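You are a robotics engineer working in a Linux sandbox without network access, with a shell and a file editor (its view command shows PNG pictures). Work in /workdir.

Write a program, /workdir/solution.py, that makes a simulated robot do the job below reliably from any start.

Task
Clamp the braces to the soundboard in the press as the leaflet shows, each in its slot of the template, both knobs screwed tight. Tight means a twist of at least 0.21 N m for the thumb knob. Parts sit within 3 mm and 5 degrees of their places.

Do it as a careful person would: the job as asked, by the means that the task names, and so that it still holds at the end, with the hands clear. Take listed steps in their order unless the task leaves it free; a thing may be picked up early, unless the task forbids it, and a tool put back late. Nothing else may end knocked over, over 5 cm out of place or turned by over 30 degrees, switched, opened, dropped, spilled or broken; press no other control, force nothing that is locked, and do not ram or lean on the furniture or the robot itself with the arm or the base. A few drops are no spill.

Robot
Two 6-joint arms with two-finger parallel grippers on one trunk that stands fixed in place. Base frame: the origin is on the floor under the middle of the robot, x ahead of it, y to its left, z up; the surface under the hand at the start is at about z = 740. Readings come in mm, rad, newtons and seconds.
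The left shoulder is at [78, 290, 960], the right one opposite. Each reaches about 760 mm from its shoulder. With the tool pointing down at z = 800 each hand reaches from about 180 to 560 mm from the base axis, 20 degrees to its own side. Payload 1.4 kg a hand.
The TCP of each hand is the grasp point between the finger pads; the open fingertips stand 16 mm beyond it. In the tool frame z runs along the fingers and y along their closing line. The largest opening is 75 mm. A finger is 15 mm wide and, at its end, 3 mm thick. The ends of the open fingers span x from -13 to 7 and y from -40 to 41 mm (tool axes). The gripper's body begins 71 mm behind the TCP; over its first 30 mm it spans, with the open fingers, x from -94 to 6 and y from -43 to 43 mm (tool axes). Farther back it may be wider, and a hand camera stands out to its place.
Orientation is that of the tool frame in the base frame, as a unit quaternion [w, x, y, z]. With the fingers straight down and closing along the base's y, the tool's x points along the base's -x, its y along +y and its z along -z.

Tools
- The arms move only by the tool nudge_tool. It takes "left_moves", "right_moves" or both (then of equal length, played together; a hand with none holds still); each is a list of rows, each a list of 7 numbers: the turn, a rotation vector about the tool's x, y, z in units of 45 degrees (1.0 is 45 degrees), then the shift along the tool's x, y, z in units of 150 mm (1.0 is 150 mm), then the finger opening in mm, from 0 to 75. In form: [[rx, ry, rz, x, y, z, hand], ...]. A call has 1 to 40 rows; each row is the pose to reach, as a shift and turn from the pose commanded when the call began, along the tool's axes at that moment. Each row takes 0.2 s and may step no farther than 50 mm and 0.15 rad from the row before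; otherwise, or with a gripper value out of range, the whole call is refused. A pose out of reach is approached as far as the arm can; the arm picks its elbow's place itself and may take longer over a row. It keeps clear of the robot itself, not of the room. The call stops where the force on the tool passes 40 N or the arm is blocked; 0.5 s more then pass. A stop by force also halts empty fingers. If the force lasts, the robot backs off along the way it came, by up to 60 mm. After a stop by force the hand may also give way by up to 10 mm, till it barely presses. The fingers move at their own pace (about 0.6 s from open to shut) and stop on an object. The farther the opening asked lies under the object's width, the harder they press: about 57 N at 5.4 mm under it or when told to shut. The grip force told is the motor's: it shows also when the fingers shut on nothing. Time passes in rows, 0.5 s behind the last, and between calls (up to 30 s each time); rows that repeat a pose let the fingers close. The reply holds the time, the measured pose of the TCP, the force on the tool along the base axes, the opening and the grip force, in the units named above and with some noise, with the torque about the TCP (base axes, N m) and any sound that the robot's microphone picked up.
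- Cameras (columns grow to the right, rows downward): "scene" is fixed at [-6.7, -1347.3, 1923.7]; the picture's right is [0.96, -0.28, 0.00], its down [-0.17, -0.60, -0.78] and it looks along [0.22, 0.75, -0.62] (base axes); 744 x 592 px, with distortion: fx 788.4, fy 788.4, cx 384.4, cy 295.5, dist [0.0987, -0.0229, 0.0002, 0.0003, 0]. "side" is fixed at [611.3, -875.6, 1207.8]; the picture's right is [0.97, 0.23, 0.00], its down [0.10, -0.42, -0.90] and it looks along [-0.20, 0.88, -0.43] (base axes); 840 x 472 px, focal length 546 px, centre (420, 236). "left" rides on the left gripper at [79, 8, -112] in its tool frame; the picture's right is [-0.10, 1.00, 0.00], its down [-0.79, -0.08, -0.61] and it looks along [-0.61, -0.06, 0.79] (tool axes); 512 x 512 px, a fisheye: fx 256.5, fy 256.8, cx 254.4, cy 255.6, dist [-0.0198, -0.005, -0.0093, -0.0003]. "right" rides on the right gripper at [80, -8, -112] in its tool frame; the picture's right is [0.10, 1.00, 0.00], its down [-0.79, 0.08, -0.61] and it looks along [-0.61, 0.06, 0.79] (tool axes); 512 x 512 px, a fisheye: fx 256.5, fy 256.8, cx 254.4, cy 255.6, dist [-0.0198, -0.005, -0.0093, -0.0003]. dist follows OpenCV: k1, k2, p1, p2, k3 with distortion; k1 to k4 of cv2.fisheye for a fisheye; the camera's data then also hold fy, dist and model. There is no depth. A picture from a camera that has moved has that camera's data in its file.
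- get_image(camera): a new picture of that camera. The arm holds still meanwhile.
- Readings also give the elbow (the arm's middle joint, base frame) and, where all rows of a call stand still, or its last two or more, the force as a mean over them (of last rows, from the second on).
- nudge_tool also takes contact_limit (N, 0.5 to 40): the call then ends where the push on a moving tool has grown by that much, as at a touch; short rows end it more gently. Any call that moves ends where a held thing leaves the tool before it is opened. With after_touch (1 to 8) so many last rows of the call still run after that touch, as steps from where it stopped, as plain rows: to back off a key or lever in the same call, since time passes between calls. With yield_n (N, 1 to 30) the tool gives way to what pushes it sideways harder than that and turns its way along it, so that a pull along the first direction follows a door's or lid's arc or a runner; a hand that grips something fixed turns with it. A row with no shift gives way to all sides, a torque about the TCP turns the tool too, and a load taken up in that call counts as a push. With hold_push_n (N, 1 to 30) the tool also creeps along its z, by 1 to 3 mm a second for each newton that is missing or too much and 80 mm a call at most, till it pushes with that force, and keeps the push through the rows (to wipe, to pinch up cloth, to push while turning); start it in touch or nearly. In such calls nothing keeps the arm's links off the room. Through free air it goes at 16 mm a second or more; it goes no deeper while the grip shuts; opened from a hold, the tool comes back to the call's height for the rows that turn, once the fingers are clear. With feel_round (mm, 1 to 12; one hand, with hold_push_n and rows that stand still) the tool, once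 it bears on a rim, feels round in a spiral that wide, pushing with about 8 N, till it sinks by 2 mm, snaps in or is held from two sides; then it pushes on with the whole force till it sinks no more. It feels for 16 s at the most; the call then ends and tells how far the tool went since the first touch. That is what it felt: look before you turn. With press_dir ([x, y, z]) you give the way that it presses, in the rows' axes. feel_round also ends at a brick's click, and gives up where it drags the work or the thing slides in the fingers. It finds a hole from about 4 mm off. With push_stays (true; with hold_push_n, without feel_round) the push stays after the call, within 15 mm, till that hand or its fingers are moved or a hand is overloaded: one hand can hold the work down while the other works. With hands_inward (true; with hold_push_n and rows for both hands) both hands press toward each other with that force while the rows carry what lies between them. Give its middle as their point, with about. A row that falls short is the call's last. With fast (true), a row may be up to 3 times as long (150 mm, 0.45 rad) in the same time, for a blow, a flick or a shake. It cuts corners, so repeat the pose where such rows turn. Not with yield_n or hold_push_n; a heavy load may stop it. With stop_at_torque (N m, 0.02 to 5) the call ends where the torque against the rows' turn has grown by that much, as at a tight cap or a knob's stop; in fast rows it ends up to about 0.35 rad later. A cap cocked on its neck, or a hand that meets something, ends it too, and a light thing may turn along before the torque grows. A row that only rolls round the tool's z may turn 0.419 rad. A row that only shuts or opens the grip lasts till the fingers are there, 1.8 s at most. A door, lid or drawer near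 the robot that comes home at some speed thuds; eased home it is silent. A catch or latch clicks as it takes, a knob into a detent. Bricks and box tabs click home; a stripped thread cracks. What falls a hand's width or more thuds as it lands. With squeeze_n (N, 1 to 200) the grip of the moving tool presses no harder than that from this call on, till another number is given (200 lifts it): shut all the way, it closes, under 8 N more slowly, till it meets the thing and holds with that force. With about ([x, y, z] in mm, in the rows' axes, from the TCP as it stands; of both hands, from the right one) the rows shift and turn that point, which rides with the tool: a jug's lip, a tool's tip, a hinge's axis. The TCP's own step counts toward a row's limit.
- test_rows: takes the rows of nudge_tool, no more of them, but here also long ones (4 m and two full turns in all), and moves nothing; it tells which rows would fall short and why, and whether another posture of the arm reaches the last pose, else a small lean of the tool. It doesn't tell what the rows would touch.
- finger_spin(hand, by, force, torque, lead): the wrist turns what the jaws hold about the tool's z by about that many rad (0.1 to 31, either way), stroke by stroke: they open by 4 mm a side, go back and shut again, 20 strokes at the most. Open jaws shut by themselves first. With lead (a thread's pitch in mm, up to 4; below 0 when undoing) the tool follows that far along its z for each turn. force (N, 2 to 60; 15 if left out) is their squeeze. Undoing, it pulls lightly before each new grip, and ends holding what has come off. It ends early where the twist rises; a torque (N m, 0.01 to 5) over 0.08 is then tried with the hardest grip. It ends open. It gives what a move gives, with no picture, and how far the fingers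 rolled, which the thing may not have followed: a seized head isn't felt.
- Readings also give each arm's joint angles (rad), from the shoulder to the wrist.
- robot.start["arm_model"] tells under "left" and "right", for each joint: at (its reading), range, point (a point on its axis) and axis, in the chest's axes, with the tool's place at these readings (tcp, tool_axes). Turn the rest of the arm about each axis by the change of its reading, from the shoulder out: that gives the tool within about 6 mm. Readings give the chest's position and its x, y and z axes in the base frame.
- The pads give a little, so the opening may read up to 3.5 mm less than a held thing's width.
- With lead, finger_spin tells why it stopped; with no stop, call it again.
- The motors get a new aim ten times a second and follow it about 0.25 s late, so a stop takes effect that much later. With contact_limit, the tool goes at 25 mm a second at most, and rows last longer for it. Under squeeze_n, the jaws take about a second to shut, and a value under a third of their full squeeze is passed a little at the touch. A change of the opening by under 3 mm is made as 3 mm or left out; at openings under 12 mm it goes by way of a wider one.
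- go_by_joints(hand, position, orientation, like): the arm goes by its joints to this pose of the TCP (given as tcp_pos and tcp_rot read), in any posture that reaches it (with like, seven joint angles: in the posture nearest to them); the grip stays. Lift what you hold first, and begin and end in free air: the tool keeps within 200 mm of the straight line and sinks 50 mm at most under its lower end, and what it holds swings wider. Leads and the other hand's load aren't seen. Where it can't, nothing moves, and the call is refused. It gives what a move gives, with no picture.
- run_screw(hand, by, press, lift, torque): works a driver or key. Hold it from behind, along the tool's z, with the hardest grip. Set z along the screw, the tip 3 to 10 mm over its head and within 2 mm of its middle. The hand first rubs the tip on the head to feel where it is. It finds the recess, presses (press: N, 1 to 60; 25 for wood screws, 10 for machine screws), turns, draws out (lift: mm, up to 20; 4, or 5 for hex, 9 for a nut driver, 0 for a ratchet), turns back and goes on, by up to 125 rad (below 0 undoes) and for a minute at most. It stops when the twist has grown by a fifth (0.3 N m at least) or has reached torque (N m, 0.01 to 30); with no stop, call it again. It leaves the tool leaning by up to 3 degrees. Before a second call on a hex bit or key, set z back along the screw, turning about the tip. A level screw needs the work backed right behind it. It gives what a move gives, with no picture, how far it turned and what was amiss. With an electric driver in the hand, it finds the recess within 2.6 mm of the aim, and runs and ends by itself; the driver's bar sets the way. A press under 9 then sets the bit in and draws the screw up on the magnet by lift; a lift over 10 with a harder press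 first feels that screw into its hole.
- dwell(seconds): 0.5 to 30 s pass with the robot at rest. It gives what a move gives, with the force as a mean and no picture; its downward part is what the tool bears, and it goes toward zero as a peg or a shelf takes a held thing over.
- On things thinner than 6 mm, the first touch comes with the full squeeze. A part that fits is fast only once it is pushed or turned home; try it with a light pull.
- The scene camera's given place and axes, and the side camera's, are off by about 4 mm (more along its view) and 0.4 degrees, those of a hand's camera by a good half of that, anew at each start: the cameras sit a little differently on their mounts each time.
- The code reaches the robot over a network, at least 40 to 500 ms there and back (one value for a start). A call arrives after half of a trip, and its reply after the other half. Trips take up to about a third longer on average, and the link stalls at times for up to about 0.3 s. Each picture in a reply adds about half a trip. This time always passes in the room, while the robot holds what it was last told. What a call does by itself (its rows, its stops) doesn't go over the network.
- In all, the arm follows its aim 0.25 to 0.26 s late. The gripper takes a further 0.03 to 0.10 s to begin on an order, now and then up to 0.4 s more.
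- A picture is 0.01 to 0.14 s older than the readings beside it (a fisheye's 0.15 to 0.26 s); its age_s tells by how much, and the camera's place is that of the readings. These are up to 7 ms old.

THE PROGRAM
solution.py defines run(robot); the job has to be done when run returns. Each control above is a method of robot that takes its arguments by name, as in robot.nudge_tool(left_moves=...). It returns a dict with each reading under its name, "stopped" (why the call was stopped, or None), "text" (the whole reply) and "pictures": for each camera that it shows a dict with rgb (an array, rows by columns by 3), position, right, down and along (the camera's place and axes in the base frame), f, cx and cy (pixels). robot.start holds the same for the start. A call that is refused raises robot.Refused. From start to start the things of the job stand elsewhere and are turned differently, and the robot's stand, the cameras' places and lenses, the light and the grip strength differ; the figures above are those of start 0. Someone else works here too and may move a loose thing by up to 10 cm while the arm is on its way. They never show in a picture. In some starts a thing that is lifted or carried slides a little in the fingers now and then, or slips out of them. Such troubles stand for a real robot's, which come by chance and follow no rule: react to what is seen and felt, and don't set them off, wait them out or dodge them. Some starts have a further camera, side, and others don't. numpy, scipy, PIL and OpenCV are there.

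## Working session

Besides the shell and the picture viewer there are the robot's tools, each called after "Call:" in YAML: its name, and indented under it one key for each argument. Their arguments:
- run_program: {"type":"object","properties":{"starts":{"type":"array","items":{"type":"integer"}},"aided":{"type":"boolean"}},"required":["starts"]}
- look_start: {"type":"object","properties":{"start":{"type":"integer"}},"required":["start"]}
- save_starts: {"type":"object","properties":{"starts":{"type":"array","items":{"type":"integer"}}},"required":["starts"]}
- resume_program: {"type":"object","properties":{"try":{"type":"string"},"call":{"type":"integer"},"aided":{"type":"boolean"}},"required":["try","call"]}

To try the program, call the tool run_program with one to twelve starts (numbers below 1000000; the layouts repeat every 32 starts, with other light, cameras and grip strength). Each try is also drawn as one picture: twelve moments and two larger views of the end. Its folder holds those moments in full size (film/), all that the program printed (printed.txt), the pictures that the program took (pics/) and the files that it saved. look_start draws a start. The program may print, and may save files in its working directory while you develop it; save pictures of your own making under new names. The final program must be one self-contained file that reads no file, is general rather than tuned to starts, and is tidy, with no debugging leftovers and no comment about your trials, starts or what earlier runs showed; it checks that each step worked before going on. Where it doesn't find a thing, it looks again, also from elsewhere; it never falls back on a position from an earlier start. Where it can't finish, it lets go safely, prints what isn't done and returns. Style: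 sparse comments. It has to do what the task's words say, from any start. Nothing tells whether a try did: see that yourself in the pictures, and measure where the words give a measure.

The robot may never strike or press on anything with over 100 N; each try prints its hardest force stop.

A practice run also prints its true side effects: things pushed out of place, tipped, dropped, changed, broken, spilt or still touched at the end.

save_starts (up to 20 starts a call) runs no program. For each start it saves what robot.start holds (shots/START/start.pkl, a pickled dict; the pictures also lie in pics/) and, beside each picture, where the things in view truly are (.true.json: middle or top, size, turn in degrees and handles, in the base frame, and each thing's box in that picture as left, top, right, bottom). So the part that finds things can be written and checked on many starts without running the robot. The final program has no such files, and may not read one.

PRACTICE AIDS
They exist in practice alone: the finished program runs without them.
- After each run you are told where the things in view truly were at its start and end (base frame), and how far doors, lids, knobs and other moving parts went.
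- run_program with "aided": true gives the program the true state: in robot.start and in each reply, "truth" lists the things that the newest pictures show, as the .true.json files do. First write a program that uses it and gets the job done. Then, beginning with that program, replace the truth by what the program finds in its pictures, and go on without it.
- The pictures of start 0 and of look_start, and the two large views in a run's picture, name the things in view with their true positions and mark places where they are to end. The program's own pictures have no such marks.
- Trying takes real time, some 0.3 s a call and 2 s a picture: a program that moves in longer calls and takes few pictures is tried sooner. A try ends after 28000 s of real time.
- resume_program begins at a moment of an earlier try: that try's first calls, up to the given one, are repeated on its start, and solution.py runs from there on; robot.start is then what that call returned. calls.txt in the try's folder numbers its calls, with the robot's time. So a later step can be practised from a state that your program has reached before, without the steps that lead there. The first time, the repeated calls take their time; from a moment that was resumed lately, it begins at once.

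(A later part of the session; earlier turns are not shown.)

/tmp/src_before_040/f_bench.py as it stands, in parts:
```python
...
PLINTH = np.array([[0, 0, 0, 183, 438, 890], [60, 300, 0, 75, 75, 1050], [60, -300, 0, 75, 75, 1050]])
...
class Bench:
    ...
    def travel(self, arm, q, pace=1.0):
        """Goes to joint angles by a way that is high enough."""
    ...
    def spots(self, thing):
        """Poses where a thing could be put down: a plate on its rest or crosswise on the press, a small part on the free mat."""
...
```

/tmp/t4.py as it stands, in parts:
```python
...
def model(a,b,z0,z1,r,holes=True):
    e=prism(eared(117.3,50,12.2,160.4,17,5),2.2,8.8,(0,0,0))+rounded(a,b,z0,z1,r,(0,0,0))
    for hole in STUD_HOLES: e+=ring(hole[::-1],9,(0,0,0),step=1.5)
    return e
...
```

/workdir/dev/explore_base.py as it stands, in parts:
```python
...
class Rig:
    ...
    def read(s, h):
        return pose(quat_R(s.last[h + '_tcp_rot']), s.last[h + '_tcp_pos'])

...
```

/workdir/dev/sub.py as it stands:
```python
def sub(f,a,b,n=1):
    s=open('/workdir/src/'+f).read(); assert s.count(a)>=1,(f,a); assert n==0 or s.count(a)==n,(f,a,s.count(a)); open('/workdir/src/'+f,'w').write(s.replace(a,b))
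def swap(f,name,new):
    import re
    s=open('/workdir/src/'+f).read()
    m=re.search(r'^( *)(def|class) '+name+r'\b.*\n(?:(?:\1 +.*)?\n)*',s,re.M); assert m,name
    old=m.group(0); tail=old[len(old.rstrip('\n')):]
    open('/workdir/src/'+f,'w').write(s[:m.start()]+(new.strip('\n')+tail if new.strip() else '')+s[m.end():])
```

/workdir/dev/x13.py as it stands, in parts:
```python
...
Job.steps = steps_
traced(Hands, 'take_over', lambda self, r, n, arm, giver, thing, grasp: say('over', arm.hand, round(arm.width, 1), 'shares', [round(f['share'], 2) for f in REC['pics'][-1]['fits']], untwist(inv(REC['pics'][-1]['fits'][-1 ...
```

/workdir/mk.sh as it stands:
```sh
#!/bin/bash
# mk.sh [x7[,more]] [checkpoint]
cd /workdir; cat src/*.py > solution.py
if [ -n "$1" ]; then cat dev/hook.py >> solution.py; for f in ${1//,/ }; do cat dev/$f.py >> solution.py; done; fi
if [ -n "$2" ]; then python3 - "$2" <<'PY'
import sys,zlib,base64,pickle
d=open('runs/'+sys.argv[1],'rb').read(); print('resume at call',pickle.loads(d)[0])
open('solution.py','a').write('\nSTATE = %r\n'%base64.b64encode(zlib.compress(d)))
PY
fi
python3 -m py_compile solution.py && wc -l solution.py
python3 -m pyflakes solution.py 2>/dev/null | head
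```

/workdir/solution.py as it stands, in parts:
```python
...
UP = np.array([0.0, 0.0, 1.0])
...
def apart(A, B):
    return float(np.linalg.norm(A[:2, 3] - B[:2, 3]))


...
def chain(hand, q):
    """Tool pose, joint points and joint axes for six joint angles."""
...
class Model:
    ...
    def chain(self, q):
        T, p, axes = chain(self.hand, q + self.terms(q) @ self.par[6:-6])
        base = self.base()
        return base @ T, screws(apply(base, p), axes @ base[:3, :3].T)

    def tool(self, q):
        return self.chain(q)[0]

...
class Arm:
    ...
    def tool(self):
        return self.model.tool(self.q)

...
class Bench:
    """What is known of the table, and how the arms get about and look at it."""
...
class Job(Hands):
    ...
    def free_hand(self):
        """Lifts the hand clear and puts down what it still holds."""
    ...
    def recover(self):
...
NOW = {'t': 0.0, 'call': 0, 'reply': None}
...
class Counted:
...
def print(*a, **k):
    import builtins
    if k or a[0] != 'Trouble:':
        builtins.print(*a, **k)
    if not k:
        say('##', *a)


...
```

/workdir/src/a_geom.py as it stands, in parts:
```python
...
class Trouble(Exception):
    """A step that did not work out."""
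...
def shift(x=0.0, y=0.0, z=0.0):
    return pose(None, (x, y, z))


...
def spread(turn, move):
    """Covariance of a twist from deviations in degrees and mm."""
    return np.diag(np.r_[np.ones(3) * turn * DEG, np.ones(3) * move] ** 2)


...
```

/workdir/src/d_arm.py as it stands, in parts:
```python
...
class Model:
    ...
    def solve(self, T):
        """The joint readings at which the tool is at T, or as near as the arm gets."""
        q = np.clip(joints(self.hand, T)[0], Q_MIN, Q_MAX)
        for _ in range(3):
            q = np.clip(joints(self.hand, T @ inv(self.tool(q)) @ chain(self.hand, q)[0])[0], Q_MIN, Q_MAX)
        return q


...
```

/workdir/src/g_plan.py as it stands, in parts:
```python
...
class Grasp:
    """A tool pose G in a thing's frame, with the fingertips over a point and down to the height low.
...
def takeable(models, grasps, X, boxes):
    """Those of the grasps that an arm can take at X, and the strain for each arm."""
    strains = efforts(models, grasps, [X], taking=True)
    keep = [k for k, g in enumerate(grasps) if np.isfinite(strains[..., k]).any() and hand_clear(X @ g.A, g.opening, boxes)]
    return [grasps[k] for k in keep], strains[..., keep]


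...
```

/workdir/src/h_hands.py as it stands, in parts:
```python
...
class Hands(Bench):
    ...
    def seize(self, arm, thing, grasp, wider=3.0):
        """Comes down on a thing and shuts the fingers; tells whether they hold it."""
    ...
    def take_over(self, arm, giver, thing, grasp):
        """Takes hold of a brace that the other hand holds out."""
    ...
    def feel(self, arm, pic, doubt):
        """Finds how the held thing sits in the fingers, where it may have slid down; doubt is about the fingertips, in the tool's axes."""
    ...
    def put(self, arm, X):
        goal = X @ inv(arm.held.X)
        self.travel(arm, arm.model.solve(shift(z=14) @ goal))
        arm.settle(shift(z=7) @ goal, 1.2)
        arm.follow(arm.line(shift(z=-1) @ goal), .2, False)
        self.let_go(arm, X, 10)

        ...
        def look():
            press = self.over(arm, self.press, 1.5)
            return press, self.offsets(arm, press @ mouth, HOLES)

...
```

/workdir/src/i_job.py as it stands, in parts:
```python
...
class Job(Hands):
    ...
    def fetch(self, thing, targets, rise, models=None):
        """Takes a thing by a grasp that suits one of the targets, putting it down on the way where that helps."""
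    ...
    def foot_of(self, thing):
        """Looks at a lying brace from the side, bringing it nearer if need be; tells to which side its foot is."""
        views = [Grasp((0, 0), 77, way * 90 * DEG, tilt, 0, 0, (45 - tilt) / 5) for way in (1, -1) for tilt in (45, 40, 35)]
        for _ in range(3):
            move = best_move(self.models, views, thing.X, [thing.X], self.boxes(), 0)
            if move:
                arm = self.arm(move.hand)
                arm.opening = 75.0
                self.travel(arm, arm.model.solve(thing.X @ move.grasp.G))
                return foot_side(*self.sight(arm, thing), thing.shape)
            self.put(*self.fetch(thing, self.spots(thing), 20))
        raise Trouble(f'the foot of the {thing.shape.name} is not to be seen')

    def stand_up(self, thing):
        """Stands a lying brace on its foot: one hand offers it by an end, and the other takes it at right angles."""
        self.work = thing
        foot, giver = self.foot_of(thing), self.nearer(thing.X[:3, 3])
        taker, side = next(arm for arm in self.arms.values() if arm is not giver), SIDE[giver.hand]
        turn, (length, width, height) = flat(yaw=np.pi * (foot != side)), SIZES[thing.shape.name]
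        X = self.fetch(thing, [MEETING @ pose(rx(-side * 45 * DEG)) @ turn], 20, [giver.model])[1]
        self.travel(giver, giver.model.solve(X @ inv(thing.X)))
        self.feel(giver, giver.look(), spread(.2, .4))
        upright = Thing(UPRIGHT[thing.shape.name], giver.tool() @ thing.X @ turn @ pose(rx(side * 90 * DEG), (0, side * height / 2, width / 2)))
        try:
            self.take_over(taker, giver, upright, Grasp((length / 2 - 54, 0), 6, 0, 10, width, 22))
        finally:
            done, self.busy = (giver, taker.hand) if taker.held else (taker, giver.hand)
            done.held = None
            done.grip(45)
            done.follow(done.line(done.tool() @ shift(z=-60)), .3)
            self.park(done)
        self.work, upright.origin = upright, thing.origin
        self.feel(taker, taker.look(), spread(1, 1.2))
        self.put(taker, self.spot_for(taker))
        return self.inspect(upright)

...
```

Call:
run_program:
  starts: [5,20,24,3]
  aided: true

```text
start 5: the program ran to its end; ended at 342 s after 151 calls; force stops 0; side effects: none; picture: runs/041_start5/film.png
truly, at the start (base frame, mm): spruce soundboard middle [540.0, 373.0, 765.0], turned 179.0 degrees; orange template middle [464.0, -202.0, 767.0], turned -180.0 degrees; cross brace middle [420.0, -296.0, 748.0], turned 6.0 degrees; cross brace middle [557.0, -489.0, 748.0], turned -129.0 degrees; tail block middle [712.0, -337.0, 748.0], turned 11.0 degrees; fan brace middle [650.0, -159.0, 748.0], turned -88.0 degrees; fan brace middle [549.0, -413.0, 743.0], turned 14.0 degrees; fan brace middle [392.0, -448.0, 748.0], turned 170.0 degrees; clear caul middle [358.0, 38.0, 757.0], turned -94.0 degrees; thumb knob middle [317.0, 381.0, 748.0],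 turned -120.0 degrees; thumb knob middle [345.0, 264.0, 748.0], turned 141.0 degrees; press base middle [535.0, 40.0, 774.0], turned -90.0 degrees; brace holder middle [454.0, -352.0, 743.0], turned -90.0 degrees; template rest middle [449.0, -201.0, 752.0], turned -90.0 degrees; soundboard rest middle [525.0, 373.0, 752.0], turned -91.0 degrees
truly, at the end (base frame, mm): spruce soundboard middle [540.0, 373.0, 765.0], turned 179.0 degrees; orange template middle [464.0, -202.0, 767.0], turned -180.0 degrees; cross brace middle [418.0, 237.0, 748.0], turned -179.0 degrees; cross brace middle [557.0, -489.0, 748.0], turned -129.0 degrees; tail block middle [712.0, -337.0, 748.0], turned 11.0 degrees; fan brace middle [650.0, -159.0, 748.0], turned -88.0 degrees; fan brace middle [320.0, 205.0, 748.0], turned -119.0 degrees; fan brace middle [392.0, -448.0, 748.0], turned 170.0 degrees; clear caul middle [358.0, 38.0, 757.0], turned -94.0 degrees; thumb knob middle [317.0, 381.0, 748.0], turned -120.0 degrees; thumb knob middle [345.0, 264.0, 748.0], turned 141.0 degrees; brace holder middle [454.0, -352.0, 743.0], turned -90.0 degrees; soundboard rest middle [525.0, 373.0, 752.0], turned -91.0 degrees; template rest middle [449.0, -201.0, 752.0], turned -90.0 degrees
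left: [] real 212

start 20: the program ran to its end; ended at 912 s after 625 calls; force stops 0; side effects: none; picture: runs/041_start20/film.png
truly, at the start (base frame, mm): spruce soundboard middle [435.0, 298.0, 765.0], turned -169.0 degrees; orange template middle [514.0, -258.0, 767.0], turned 180.0 degrees; cross brace middle [286.0, -502.0, 748.0], turned -54.0 degrees; cross brace middle [282.0, -259.0, 748.0], turned 150.0 degrees; tail block middle [591.0, -454.0, 748.0], turned -71.0 degrees; fan brace middle [479.0, -555.0, 748.0], turned -165.0 degrees; fan brace middle [500.0, -462.0, 743.0], turned -14.0 degrees; fan brace middle [663.0, -307.0, 748.0], turned 32.0 degrees; clear caul middle [292.0, -16.0, 757.0], turned 79.0 degrees; thumb knob middle [576.0, 228.0, 748.0], turned 136.0 degrees; thumb knob middle [273.0, 298.0, 748.0], turned -49.0 degrees; brace holder middle [404.0, -402.0, 743.0], turned -90.0 degrees; template rest middle [499.0, -257.0, 752.0], turned -90.0 degrees; press base middle [485.0, -10.0, 774.0], turned -90.0 degrees; soundboard rest middle [420.0, 295.0, 752.0], turned -79.0 degrees
truly, at the end (base frame, mm): spruce soundboard middle [435.0, 298.0, 765.0], turned -169.0 degrees; orange template middle [514.0, -258.0, 767.0], turned 180.0 degrees; cross brace middle [286.0, -310.0, 744.0], turned -40.0 degrees; cross brace middle [282.0, -259.0, 748.0], turned 150.0 degrees; tail block middle [591.0, -454.0, 748.0], turned -71.0 degrees; fan brace middle [479.0, -555.0, 748.0], turned -165.0 degrees; fan brace middle [252.0, 136.0, 748.0], turned 60.0 degrees; fan brace middle [663.0, -307.0, 748.0], turned 32.0 degrees; clear caul middle [292.0, -16.0, 757.0], turned 79.0 degrees; thumb knob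 middle [576.0, 228.0, 748.0], turned 136.0 degrees; thumb knob middle [273.0, 298.0, 748.0], turned -49.0 degrees; brace holder middle [404.0, -402.0, 743.0], turned -90.0 degrees; soundboard rest middle [420.0, 295.0, 752.0], turned -79.0 degrees; template rest middle [499.0, -257.0, 752.0], turned -90.0 degrees
left: ['right'] real 663

start 24: the program ran to its end; ended at 946 s after 589 calls; force stops 0; side effects: none; picture: runs/041_start24/film.png
truly, at the start (base frame, mm): spruce soundboard middle [462.0, 227.0, 765.0], turned 173.0 degrees; orange template middle [450.0, -332.0, 767.0], turned -172.0 degrees; cross brace middle [391.0, -580.0, 748.0], turned -98.0 degrees; cross brace middle [323.0, -564.0, 748.0], turned -77.0 degrees; tail block middle [527.0, -567.0, 748.0], turned 69.0 degrees; fan brace middle [532.0, -254.0, 748.0], turned 4.0 degrees; fan brace middle [425.0, -506.0, 748.0], turned -13.0 degrees; fan brace middle [602.0, -517.0, 743.0], turned 160.0 degrees; clear caul middle [363.0, -71.0, 757.0], turned -93.0 degrees; thumb knob middle [353.0, 389.0, 748.0], turned 43.0 degrees; thumb knob middle [605.0, 424.0, 748.0], turned 150.0 degrees; template rest middle [435.0, -334.0, 752.0], turned -82.0 degrees; soundboard rest middle [447.0, 229.0, 752.0], turned -97.0 degrees; brace holder middle [454.0, -452.0, 743.0], turned -90.0 degrees; press base middle [535.0, -60.0, 774.0], turned -90.0 degrees
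truly, at the end (base frame, mm): spruce soundboard middle [462.0, 227.0, 765.0], turned 173.0 degrees; orange template middle [450.0, -332.0, 767.0], turned -172.0 degrees; cross brace middle [391.0, -580.0, 748.0], turned -98.0 degrees; cross brace middle [323.0, -564.0, 748.0], turned -77.0 degrees; tail block middle [527.0, -567.0, 748.0], turned 69.0 degrees; fan brace middle [532.0, -254.0, 748.0], turned 4.0 degrees; fan brace middle [425.0, -506.0, 748.0], turned -13.0 degrees; fan brace middle [296.0, 136.0, 743.0], turned -100.0 degrees; clear caul middle [363.0, -71.0, 757.0], turned -93.0 degrees; thumb knob middle [353.0, 389.0, 748.0], turned 43.0 degrees; thumb knob middle [605.0, 424.0, 748.0], turned 150.0 degrees; brace holder middle [454.0, -452.0, 743.0], turned -90.0 degrees; template rest middle [435.0, -334.0, 752.0], turned -82.0 degrees; soundboard rest middle [447.0, 229.0, 752.0], turned -97.0 degrees
left: ['right'] real 656

start 3: the program ran to its end; ended at 212 s after 105 calls; force stops 0; side effects: none; picture: runs/041_start3/film.png
truly, at the start (base frame, mm): spruce soundboard middle [548.0, 189.0, 765.0], turned -176.0 degrees; orange template middle [460.0, -369.0, 767.0], turned 180.0 degrees; cross brace middle [393.0, -644.0, 748.0], turned -123.0 degrees; cross brace middle [307.0, -350.0, 748.0], turned 102.0 degrees; tail block middle [275.0, -480.0, 748.0], turned -100.0 degrees; fan brace middle [679.0, -385.0, 748.0], turned 24.0 degrees; fan brace middle [520.0, -441.0, 748.0], turned -7.0 degrees; fan brace middle [605.0, -583.0, 748.0], turned -141.0 degrees; clear caul middle [352.0, -107.0, 757.0], turned -89.0 degrees; thumb knob middle [315.0, 230.0, 748.0], turned 57.0 degrees; thumb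 knob middle [352.0, 366.0, 748.0], turned 32.0 degrees; template rest middle [445.0, -368.0, 752.0], turned -90.0 degrees; brace holder middle [454.0, -502.0, 743.0], turned -90.0 degrees; press base middle [535.0, -110.0, 774.0], turned -90.0 degrees; soundboard rest middle [533.0, 188.0, 752.0], turned -86.0 degrees
truly, at the end (base frame, mm): spruce soundboard middle [548.0, 189.0, 765.0], turned -176.0 degrees; orange template middle [460.0, -369.0, 767.0], turned 180.0 degrees; cross brace middle [327.0, 77.0, 748.0], turned -139.0 degrees; cross brace middle [307.0, -350.0, 748.0], turned 102.0 degrees; tail block middle [275.0, -480.0, 748.0], turned -100.0 degrees; fan brace middle [679.0, -385.0, 748.0], turned 24.0 degrees; fan brace middle [520.0, -441.0, 748.0], turned -7.0 degrees; fan brace middle [605.0, -583.0, 748.0], turned -141.0 degrees; clear caul middle [312.0, -133.0, 757.0], turned -94.0 degrees; thumb knob middle [315.0, 230.0, 748.0], turned 57.0 degrees; thumb knob middle [352.0, 366.0, 748.0], turned 32.0 degrees; brace holder middle [454.0, -502.0, 743.0], turned -90.0 degrees; template rest middle [445.0, -368.0, 752.0], turned -90.0 degrees
left: [] real 135
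```

```bash
cd /workdir && for s in 5 3; do echo == $s; grep -v "scan\|done" runs/041_start$s/log.txt | cut -c1-200 | head -20; done; for s in 20 24; do echo == $s; grep -v "scan\|done" runs/041_start$s/log.txt | cut -c1-200 | head -26; done
```

```text
== 5
[95s c43 p17]    foot -1.0 eye [   5.61 -141.27  115.42] [0.76] -167 [([549, -413, 743], 14, 90)]
[110s c50 p19] took @537,-424 lean 0 fan brace right tilt 15 [0.   0.   4.73] span 16.0 width 14.8 calls 7
[129s c57 p19] put [   0.      0.      1.05  420.   -536.    740.  ]
[151s c67 p21] took @439,-511 lean 0 fan brace right tilt 5 [27.    0.    3.93] span 16.0 width 14.8 calls 10
[179s c79 p23] over left 6.2 shares [0.45] [-0.51 -0.23 -0.88 -2.17 -3.92 -1.3 ] F [ 0.3 -0.2  0.1]
[204s c90 p24] put [  0.     0.     1.05 324.   200.   740.  ]
[208s c92 p25] stood 16 [([650, -159, 748], -88, 0), ([320, 205, 748], -119, 0), ([392, -448, 748], 170, 0)]
[234s c104 p28] took @412,-304 lean 0 cross brace right tilt 0 [ 0.   0.  10.5] span 9.0 width 8.1 calls 9
[253s c112 p28] put [  -0.61   -0.51    1.33  452.   -472.    748.  ]
[258s c114 p29] laid 9 [([462, -464, 744], -99, 90), ([557, -489, 748], -129, 0)]
[264s c118 p31]    foot -1.0 eye [ -8.28 142.46 116.85] [1.0] 81 [([462, -464, 744], -99, 90)]
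[280s c125 p33] took @455,-434 lean 0 cross brace right tilt 5 [37.    0.    3.93] span 16.0 width 14.8 calls 7
[304s c135 p35] over left 8.1 shares [0.63] [-0.18 -0.11 -0.57  1.13 -2.   -0.66] F [ 0.  -0.9 -0.3]
[328s c145 p36] put [  0.   0.   0. 420. 232. 740.]
[331s c147 p37] stood 16 [([418, 237, 748], -179, 0), ([557, -489, 748], -129, 0)]
[341s c151 p37] ## left: [] real 212
== 3
[102s c57 p22] took @388,-651 lean 0 cross brace right tilt 0 [ 0.   0.  10.5] span 9.0 width 7.9 calls 8
[119s c64 p22] put [  0.73  -0.13  -0.33 356.   104.   748.  ]
[128s c67 p23] laid 9 [([351, 97, 744], 160, 90), ([307, -350, 748], 102, 0)]
[139s c72 p25]    foot -1.0 eye [ -3.22 144.44 119.09] [0.95] 159 [([351, 97, 744], 160, 90)]
[158s c80 p27] took @388,80 lean 0 cross brace left tilt 5 [-37.     0.     3.93] span 16.0 width 14.9 calls 7
[173s c88 p29] over right 8.4 shares [0.9] [ 0.82 -0.88 -0.13  0.55  2.25 -1.22] F [ 0.5 -0.2 -0.2]
[193s c98 p30] put [  0.    0.    0.7 324.   72.  740. ]
[203s c101 p31] stood 16 [([327, 77, 748], -139, 0), ([307, -350, 748], 102, 0)]
[212s c105 p31] ## left: [] real 135
== 20
[78s c47 p19]    foot -1.0 eye [   8.84 -147.85  115.68] [0.67] 166 [([500, -462, 743], -14, 90)]
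[92s c55 p21] took @507,-464 lean 0 fan brace right tilt 15 [0.   0.   4.73] span 16.0 width 14.8 calls 8
[104s c62 p21] put [   0.      0.      2.09  324.   -216.    740.  ]
[119s c71 p23] took @309,-191 lean 0 fan brace right tilt 5 [27.    0.    3.93] span 16.0 width 14.8 calls 9
[138s c80 p25] over left 6.1 shares [0.58] [-0.61 -0.05 -0.88  0.24  0.03 -0.33] F [0.4 0.3 0.6]
[158s c90 p26] put [ -0.    -0.    -2.09 260.   136.   740.  ]
[162s c92 p27] stood 16 [([479, -555, 748], -165, 0), ([252, 136, 748], 60, 0), ([663, -307, 748], 32, 0)]
[180s c105 p30] took @295,-507 lean 0 cross brace right tilt 0 [ 0.   0.  10.5] span 9.0 width 7.9 calls 10
[194s c112 p30] put [   0.53   -0.64   -1.66  356.   -216.    748.  ]
[199s c114 p31] laid 9 [([340, -215, 744], 80, 90), ([282, -259, 748], 150, 0)]
[212s c124 p34] took @353,-176 lean 0 cross brace right tilt 0 [37.   0.   3.5] span 16.0 width 15.1 calls 8
[226s c131 p34] put [   0.     0.    -0.7  292.  -312.   740. ]
[237s c140 p36] took @321,-337 lean 0 cross brace right tilt 0 [37.   0.   3.5] span 16.0 width 15.1 calls 9
[247s c146 p36] put [   0.     0.    -0.7  292.  -312.   740. ]
[256s c153 p38] took @324,-336 lean 0 cross brace right tilt 0 [37.   0.   3.5] span 16.0 width 14.8 calls 7
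[267s c160 p38] put [   0.     0.    -0.7  292.  -312.   740. ]
[267s c160 p38] ## Trouble: the foot of the cross brace is not to be seen
[273s c165 p39] again cross brace [   0.     0.    -0.7  292.  -312.   740. ] [([284, -310, 744], -40, 90), ([282, -259, 748], 150, 0)]
[286s c175 p42] took @322,-337 lean 0 cross brace right tilt 0 [-37.    0.    3.5] span 16.0 width 14.8 calls 8
[298s c183 p42] put [   0.      0.      2.44  292.   -312.    740.  ]
[314s c195 p44] took @327,-338 lean 0 cross brace right tilt 0 [-37.    0.    3.5] span 16.0 width 14.8 calls 12
[322s c201 p44] put [   0.      0.      2.44  292.   -312.    740.  ]
[334s c210 p46] took @324,-337 lean 0 cross brace right tilt 0 [-37.    0.    3.5] span 16.0 width 14.8 calls 9
[344s c217 p46] put [   0.      0.      2.44  292.   -312.    740.  ]
[344s c217 p46] ## Trouble: the foot of the cross brace is not to be seen
[351s c222 p47] again cross brace [   0.      0.      2.44  292.   -312.    740.  ] [([285, -310, 744], -40, 90), ([282, -259, 748], 150, 0)]
== 24
[99s c55 p20] took @592,-520 lean 0 fan brace right tilt 35 [0.   0.   6.01] span 16.0 width 14.9 calls 10
[114s c61 p20] put [ -0.    -0.    -1.75 292.   136.   740.  ]
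[137s c72 p22] took @288,106 lean 0 fan brace left tilt 0 [27.   0.   3.5] span 16.0 width 14.9 calls 10
[148s c79 p22] put [ -0.    -0.    -1.75 292.   168.   740.  ]
[161s c88 p24] took @290,135 lean 0 fan brace left tilt 0 [27.   0.   3.5] span 16.0 width 14.9 calls 9
[172s c94 p24] put [ -0.    -0.    -1.75 292.   168.   740.  ]
[187s c105 p26] took @287,140 lean 0 fan brace left tilt 0 [27.   0.   3.5] span 16.0 width 14.9 calls 11
[197s c111 p26] put [ -0.    -0.    -1.75 292.   168.   740.  ]
[197s c111 p26] ## Trouble: the foot of the fan brace is not to be seen
[205s c116 p27] again fan brace [ -0.    -0.    -1.75 292.   168.   740.  ] [([532, -254, 748], 4, 0), ([425, -506, 748], -13, 0), ([294, 170, 743], -100, 90)]
[219s c125 p30] took @286,141 lean 0 fan brace left tilt 0 [-27.    0.    3.5] span 16.0 width 14.9 calls 7
[231s c132 p30] put [  0.    0.    1.4 292.  136.  740. ]
[241s c139 p32] took @287,108 lean 0 fan brace left tilt 0 [-27.    0.    3.5] span 16.0 width 14.9 calls 7
[251s c145 p32] put [  0.    0.    1.4 292.  136.  740. ]
[264s c154 p34] took @287,106 lean 0 fan brace left tilt 0 [-27.    0.    3.5] span 16.0 width 14.9 calls 9
[274s c160 p34] put [  0.    0.    1.4 292.  136.  740. ]
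[274s c160 p34] ## Trouble: the foot of the fan brace is not to be seen
[283s c165 p35] again fan brace [  0.    0.    1.4 292.  136.  740. ] [([532, -254, 748], 4, 0), ([425, -506, 748], -13, 0), ([296, 135, 743], -100, 90)]
[298s c175 p38] took @289,105 lean 0 fan brace left tilt 0 [-27.    0.    3.5] span 16.0 width 14.9 calls 8
[308s c181 p38] put [  0.    0.    1.4 292.  136.  740. ]
[323s c191 p40] took @286,107 lean 0 fan brace left tilt 0 [-27.    0.    3.5] span 16.0 width 14.9 calls 10
[333s c197 p40] put [  0.    0.    1.4 292.  136.  740. ]
[346s c206 p42] took @286,108 lean 0 fan brace left tilt 0 [-27.    0.    3.5] span 16.0 width 14.9 calls 9
[358s c213 p42] put [  0.    0.    1.4 292.  136.  740. ]
[358s c213 p42] ## Trouble: the foot of the fan brace is not to be seen
[366s c218 p43] again fan brace [  0.    0.    1.4 292.  136.  740. ] [([532, -254, 748], 4, 0), ([425, -506, 748], -13, 0), ([294, 137, 743], -100, 90)]
```

View /workdir/runs/041_start3/film.png

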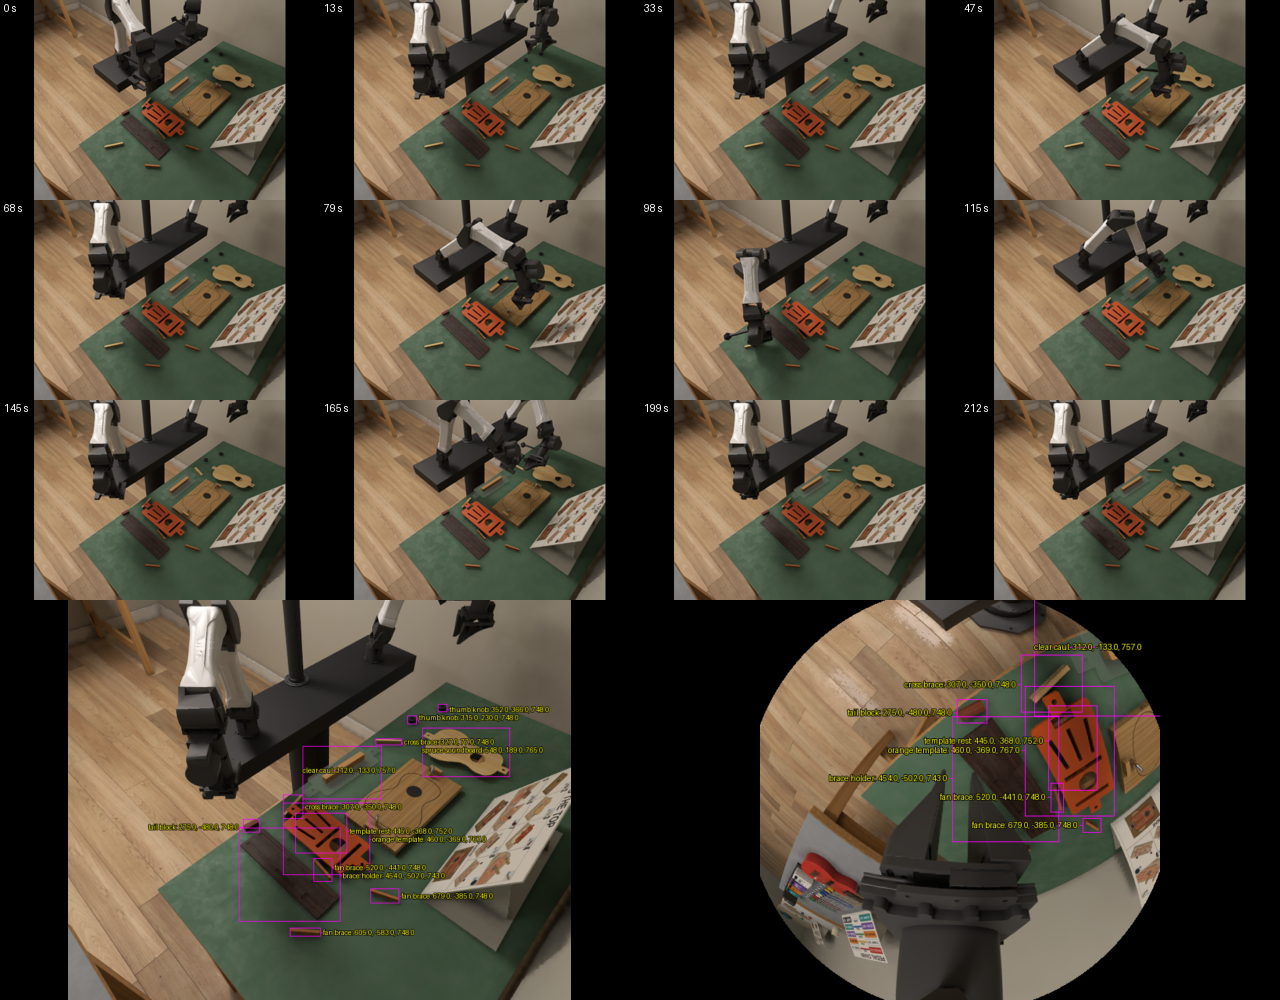

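```bash
cd /workdir && cat > /tmp/e3.py <<'EOF'
exec(open('dev/sub.py').read())
swap('h_hands.py','take_over','')
sub('i_job.py','''            self.put(*self.fetch(thing, self.spots(thing), 20))
''','''            spots = [X for X in self.spots(thing) if takeable(self.models, views[::3], X, PLINTH)[1].min(initial=9) < 1]
            self.put(*self.fetch(thing, spots, 20))
''')
sub('i_job.py','''        try:
            self.take_over(taker, giver, upright, Grasp((length / 2 - 54, 0), 6, 0, 10, width, 22))
        finally:''','''        grasp = Grasp((length / 2 - 54, 0), 6, 0, 10, width, 24)
        try:
            self.travel(taker, taker.model.solve(upright.X @ shift(z=80) @ grasp.G))
            if not self.seize(taker, upright, grasp):
                raise Trouble(f'the fingers missed the {thing.shape.name}')
        finally:''')
sub('i_job.py',"self.feel(taker, taker.look(), spread(1, 1.2))","self.feel(taker, taker.look(), spread(1, 1.5))")
EOF
python3 /tmp/e3.py; sed -i '/take_over/d' dev/x13.py; grep -n "def efforts" -A5 src/g_plan.py; ./mk.sh x7,x13
```

```text
89:def efforts(models, grasps, poses, rise=25.0, taking=False):
90-    """The strain of coming down by rise, by arm, pose of the thing and grasp."""
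91-    T = np.array(poses)[:, None] @ np.array([g.A if taking else g.G for g in grasps]).reshape(-1, 4, 4)
92-    return np.array([np.maximum(strain(model, T), strain(model, shift(z=rise) @ T)) for model in models])
93-
94-
2232 solution.py
```

```bash
cd /workdir && cat > dev/x14.py <<'EOF'


DROPS = {}
_travel14, _getattr14 = Bench.travel, Counted.__getattr__


def travel14(self, arm, q, pace=1.0):
    rng = NOW.setdefault('rng', np.random.default_rng(int(abs(arm.q[0]) * 1e7)))
    key = arm.held and (arm.held.shape.name, self.done)
    if key and NOW.setdefault('drops', {}).get(key, 0) < DROPS.get(key[0], 0) and apart(arm.model.tool(q), arm.tool()) > 60:
        NOW['drops'][key] = NOW['drops'].get(key, 0) + 1
        NOW['drop'] = (rng.uniform(.05, 1), arm)
    return _travel14(self, arm, q, pace)


def getattr14(self, name):
    call = _getattr14(self, name)

    def dropping(**kw):
        u, arm = NOW.pop('drop')
        key = arm.hand + '_moves'
        rows = [list(r) for r in kw[key]]
        P = (np.array(rows)[:, 3:6] @ chain(arm.hand, arm.aim)[0][:3, :3].T)[:, :2]
        s = np.cumsum(np.linalg.norm(np.diff(P, axis=0, prepend=0), axis=1))
        k = int(np.searchsorted(s, u * s[-1]))
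        rows = (rows + [list(rows[-1]) for _ in range(3)])[:k + 2]
        for r in rows[max(0, k - 1):]:
            r[6] = min(75.0, arm.width + 30)
        call(**{key: rows})
        r = call(**{key: [[0.0] * 7] * 3})
        r['stopped'] = f'test drop of the {arm.held.shape.name} at {u:.2f}, {(arm.model.tool(arm.q) @ arm.held.X)[:3, 3].round()}'
        return r
    return dropping if name == 'nudge_tool' and 'drop' in NOW else call


Bench.travel, Counted.__getattr__ = travel14, getattr14


def attempt14(self, step, args, refused):
    for trial in range(globals().get('TRIALS', 7)):
        try:
            if trial:
                self.recover()
            step(*args)
            return True
        except (Trouble, refused) as trouble:
            print('Trouble:', trouble)
    print('Trouble:', 'GAVE UP', args[0] if args and isinstance(args[0], str) else '')
    self.free_hand()
    self.work = None
    return step.__name__ in ('set_brace', 'start_knob')


Job.attempt = attempt14
EOF
./mk.sh x7,x14; echo "LAST = 4; DROPS = {'soundboard': 2, 'template': 2}" >> solution.py
```

```text
2258 solution.py
```

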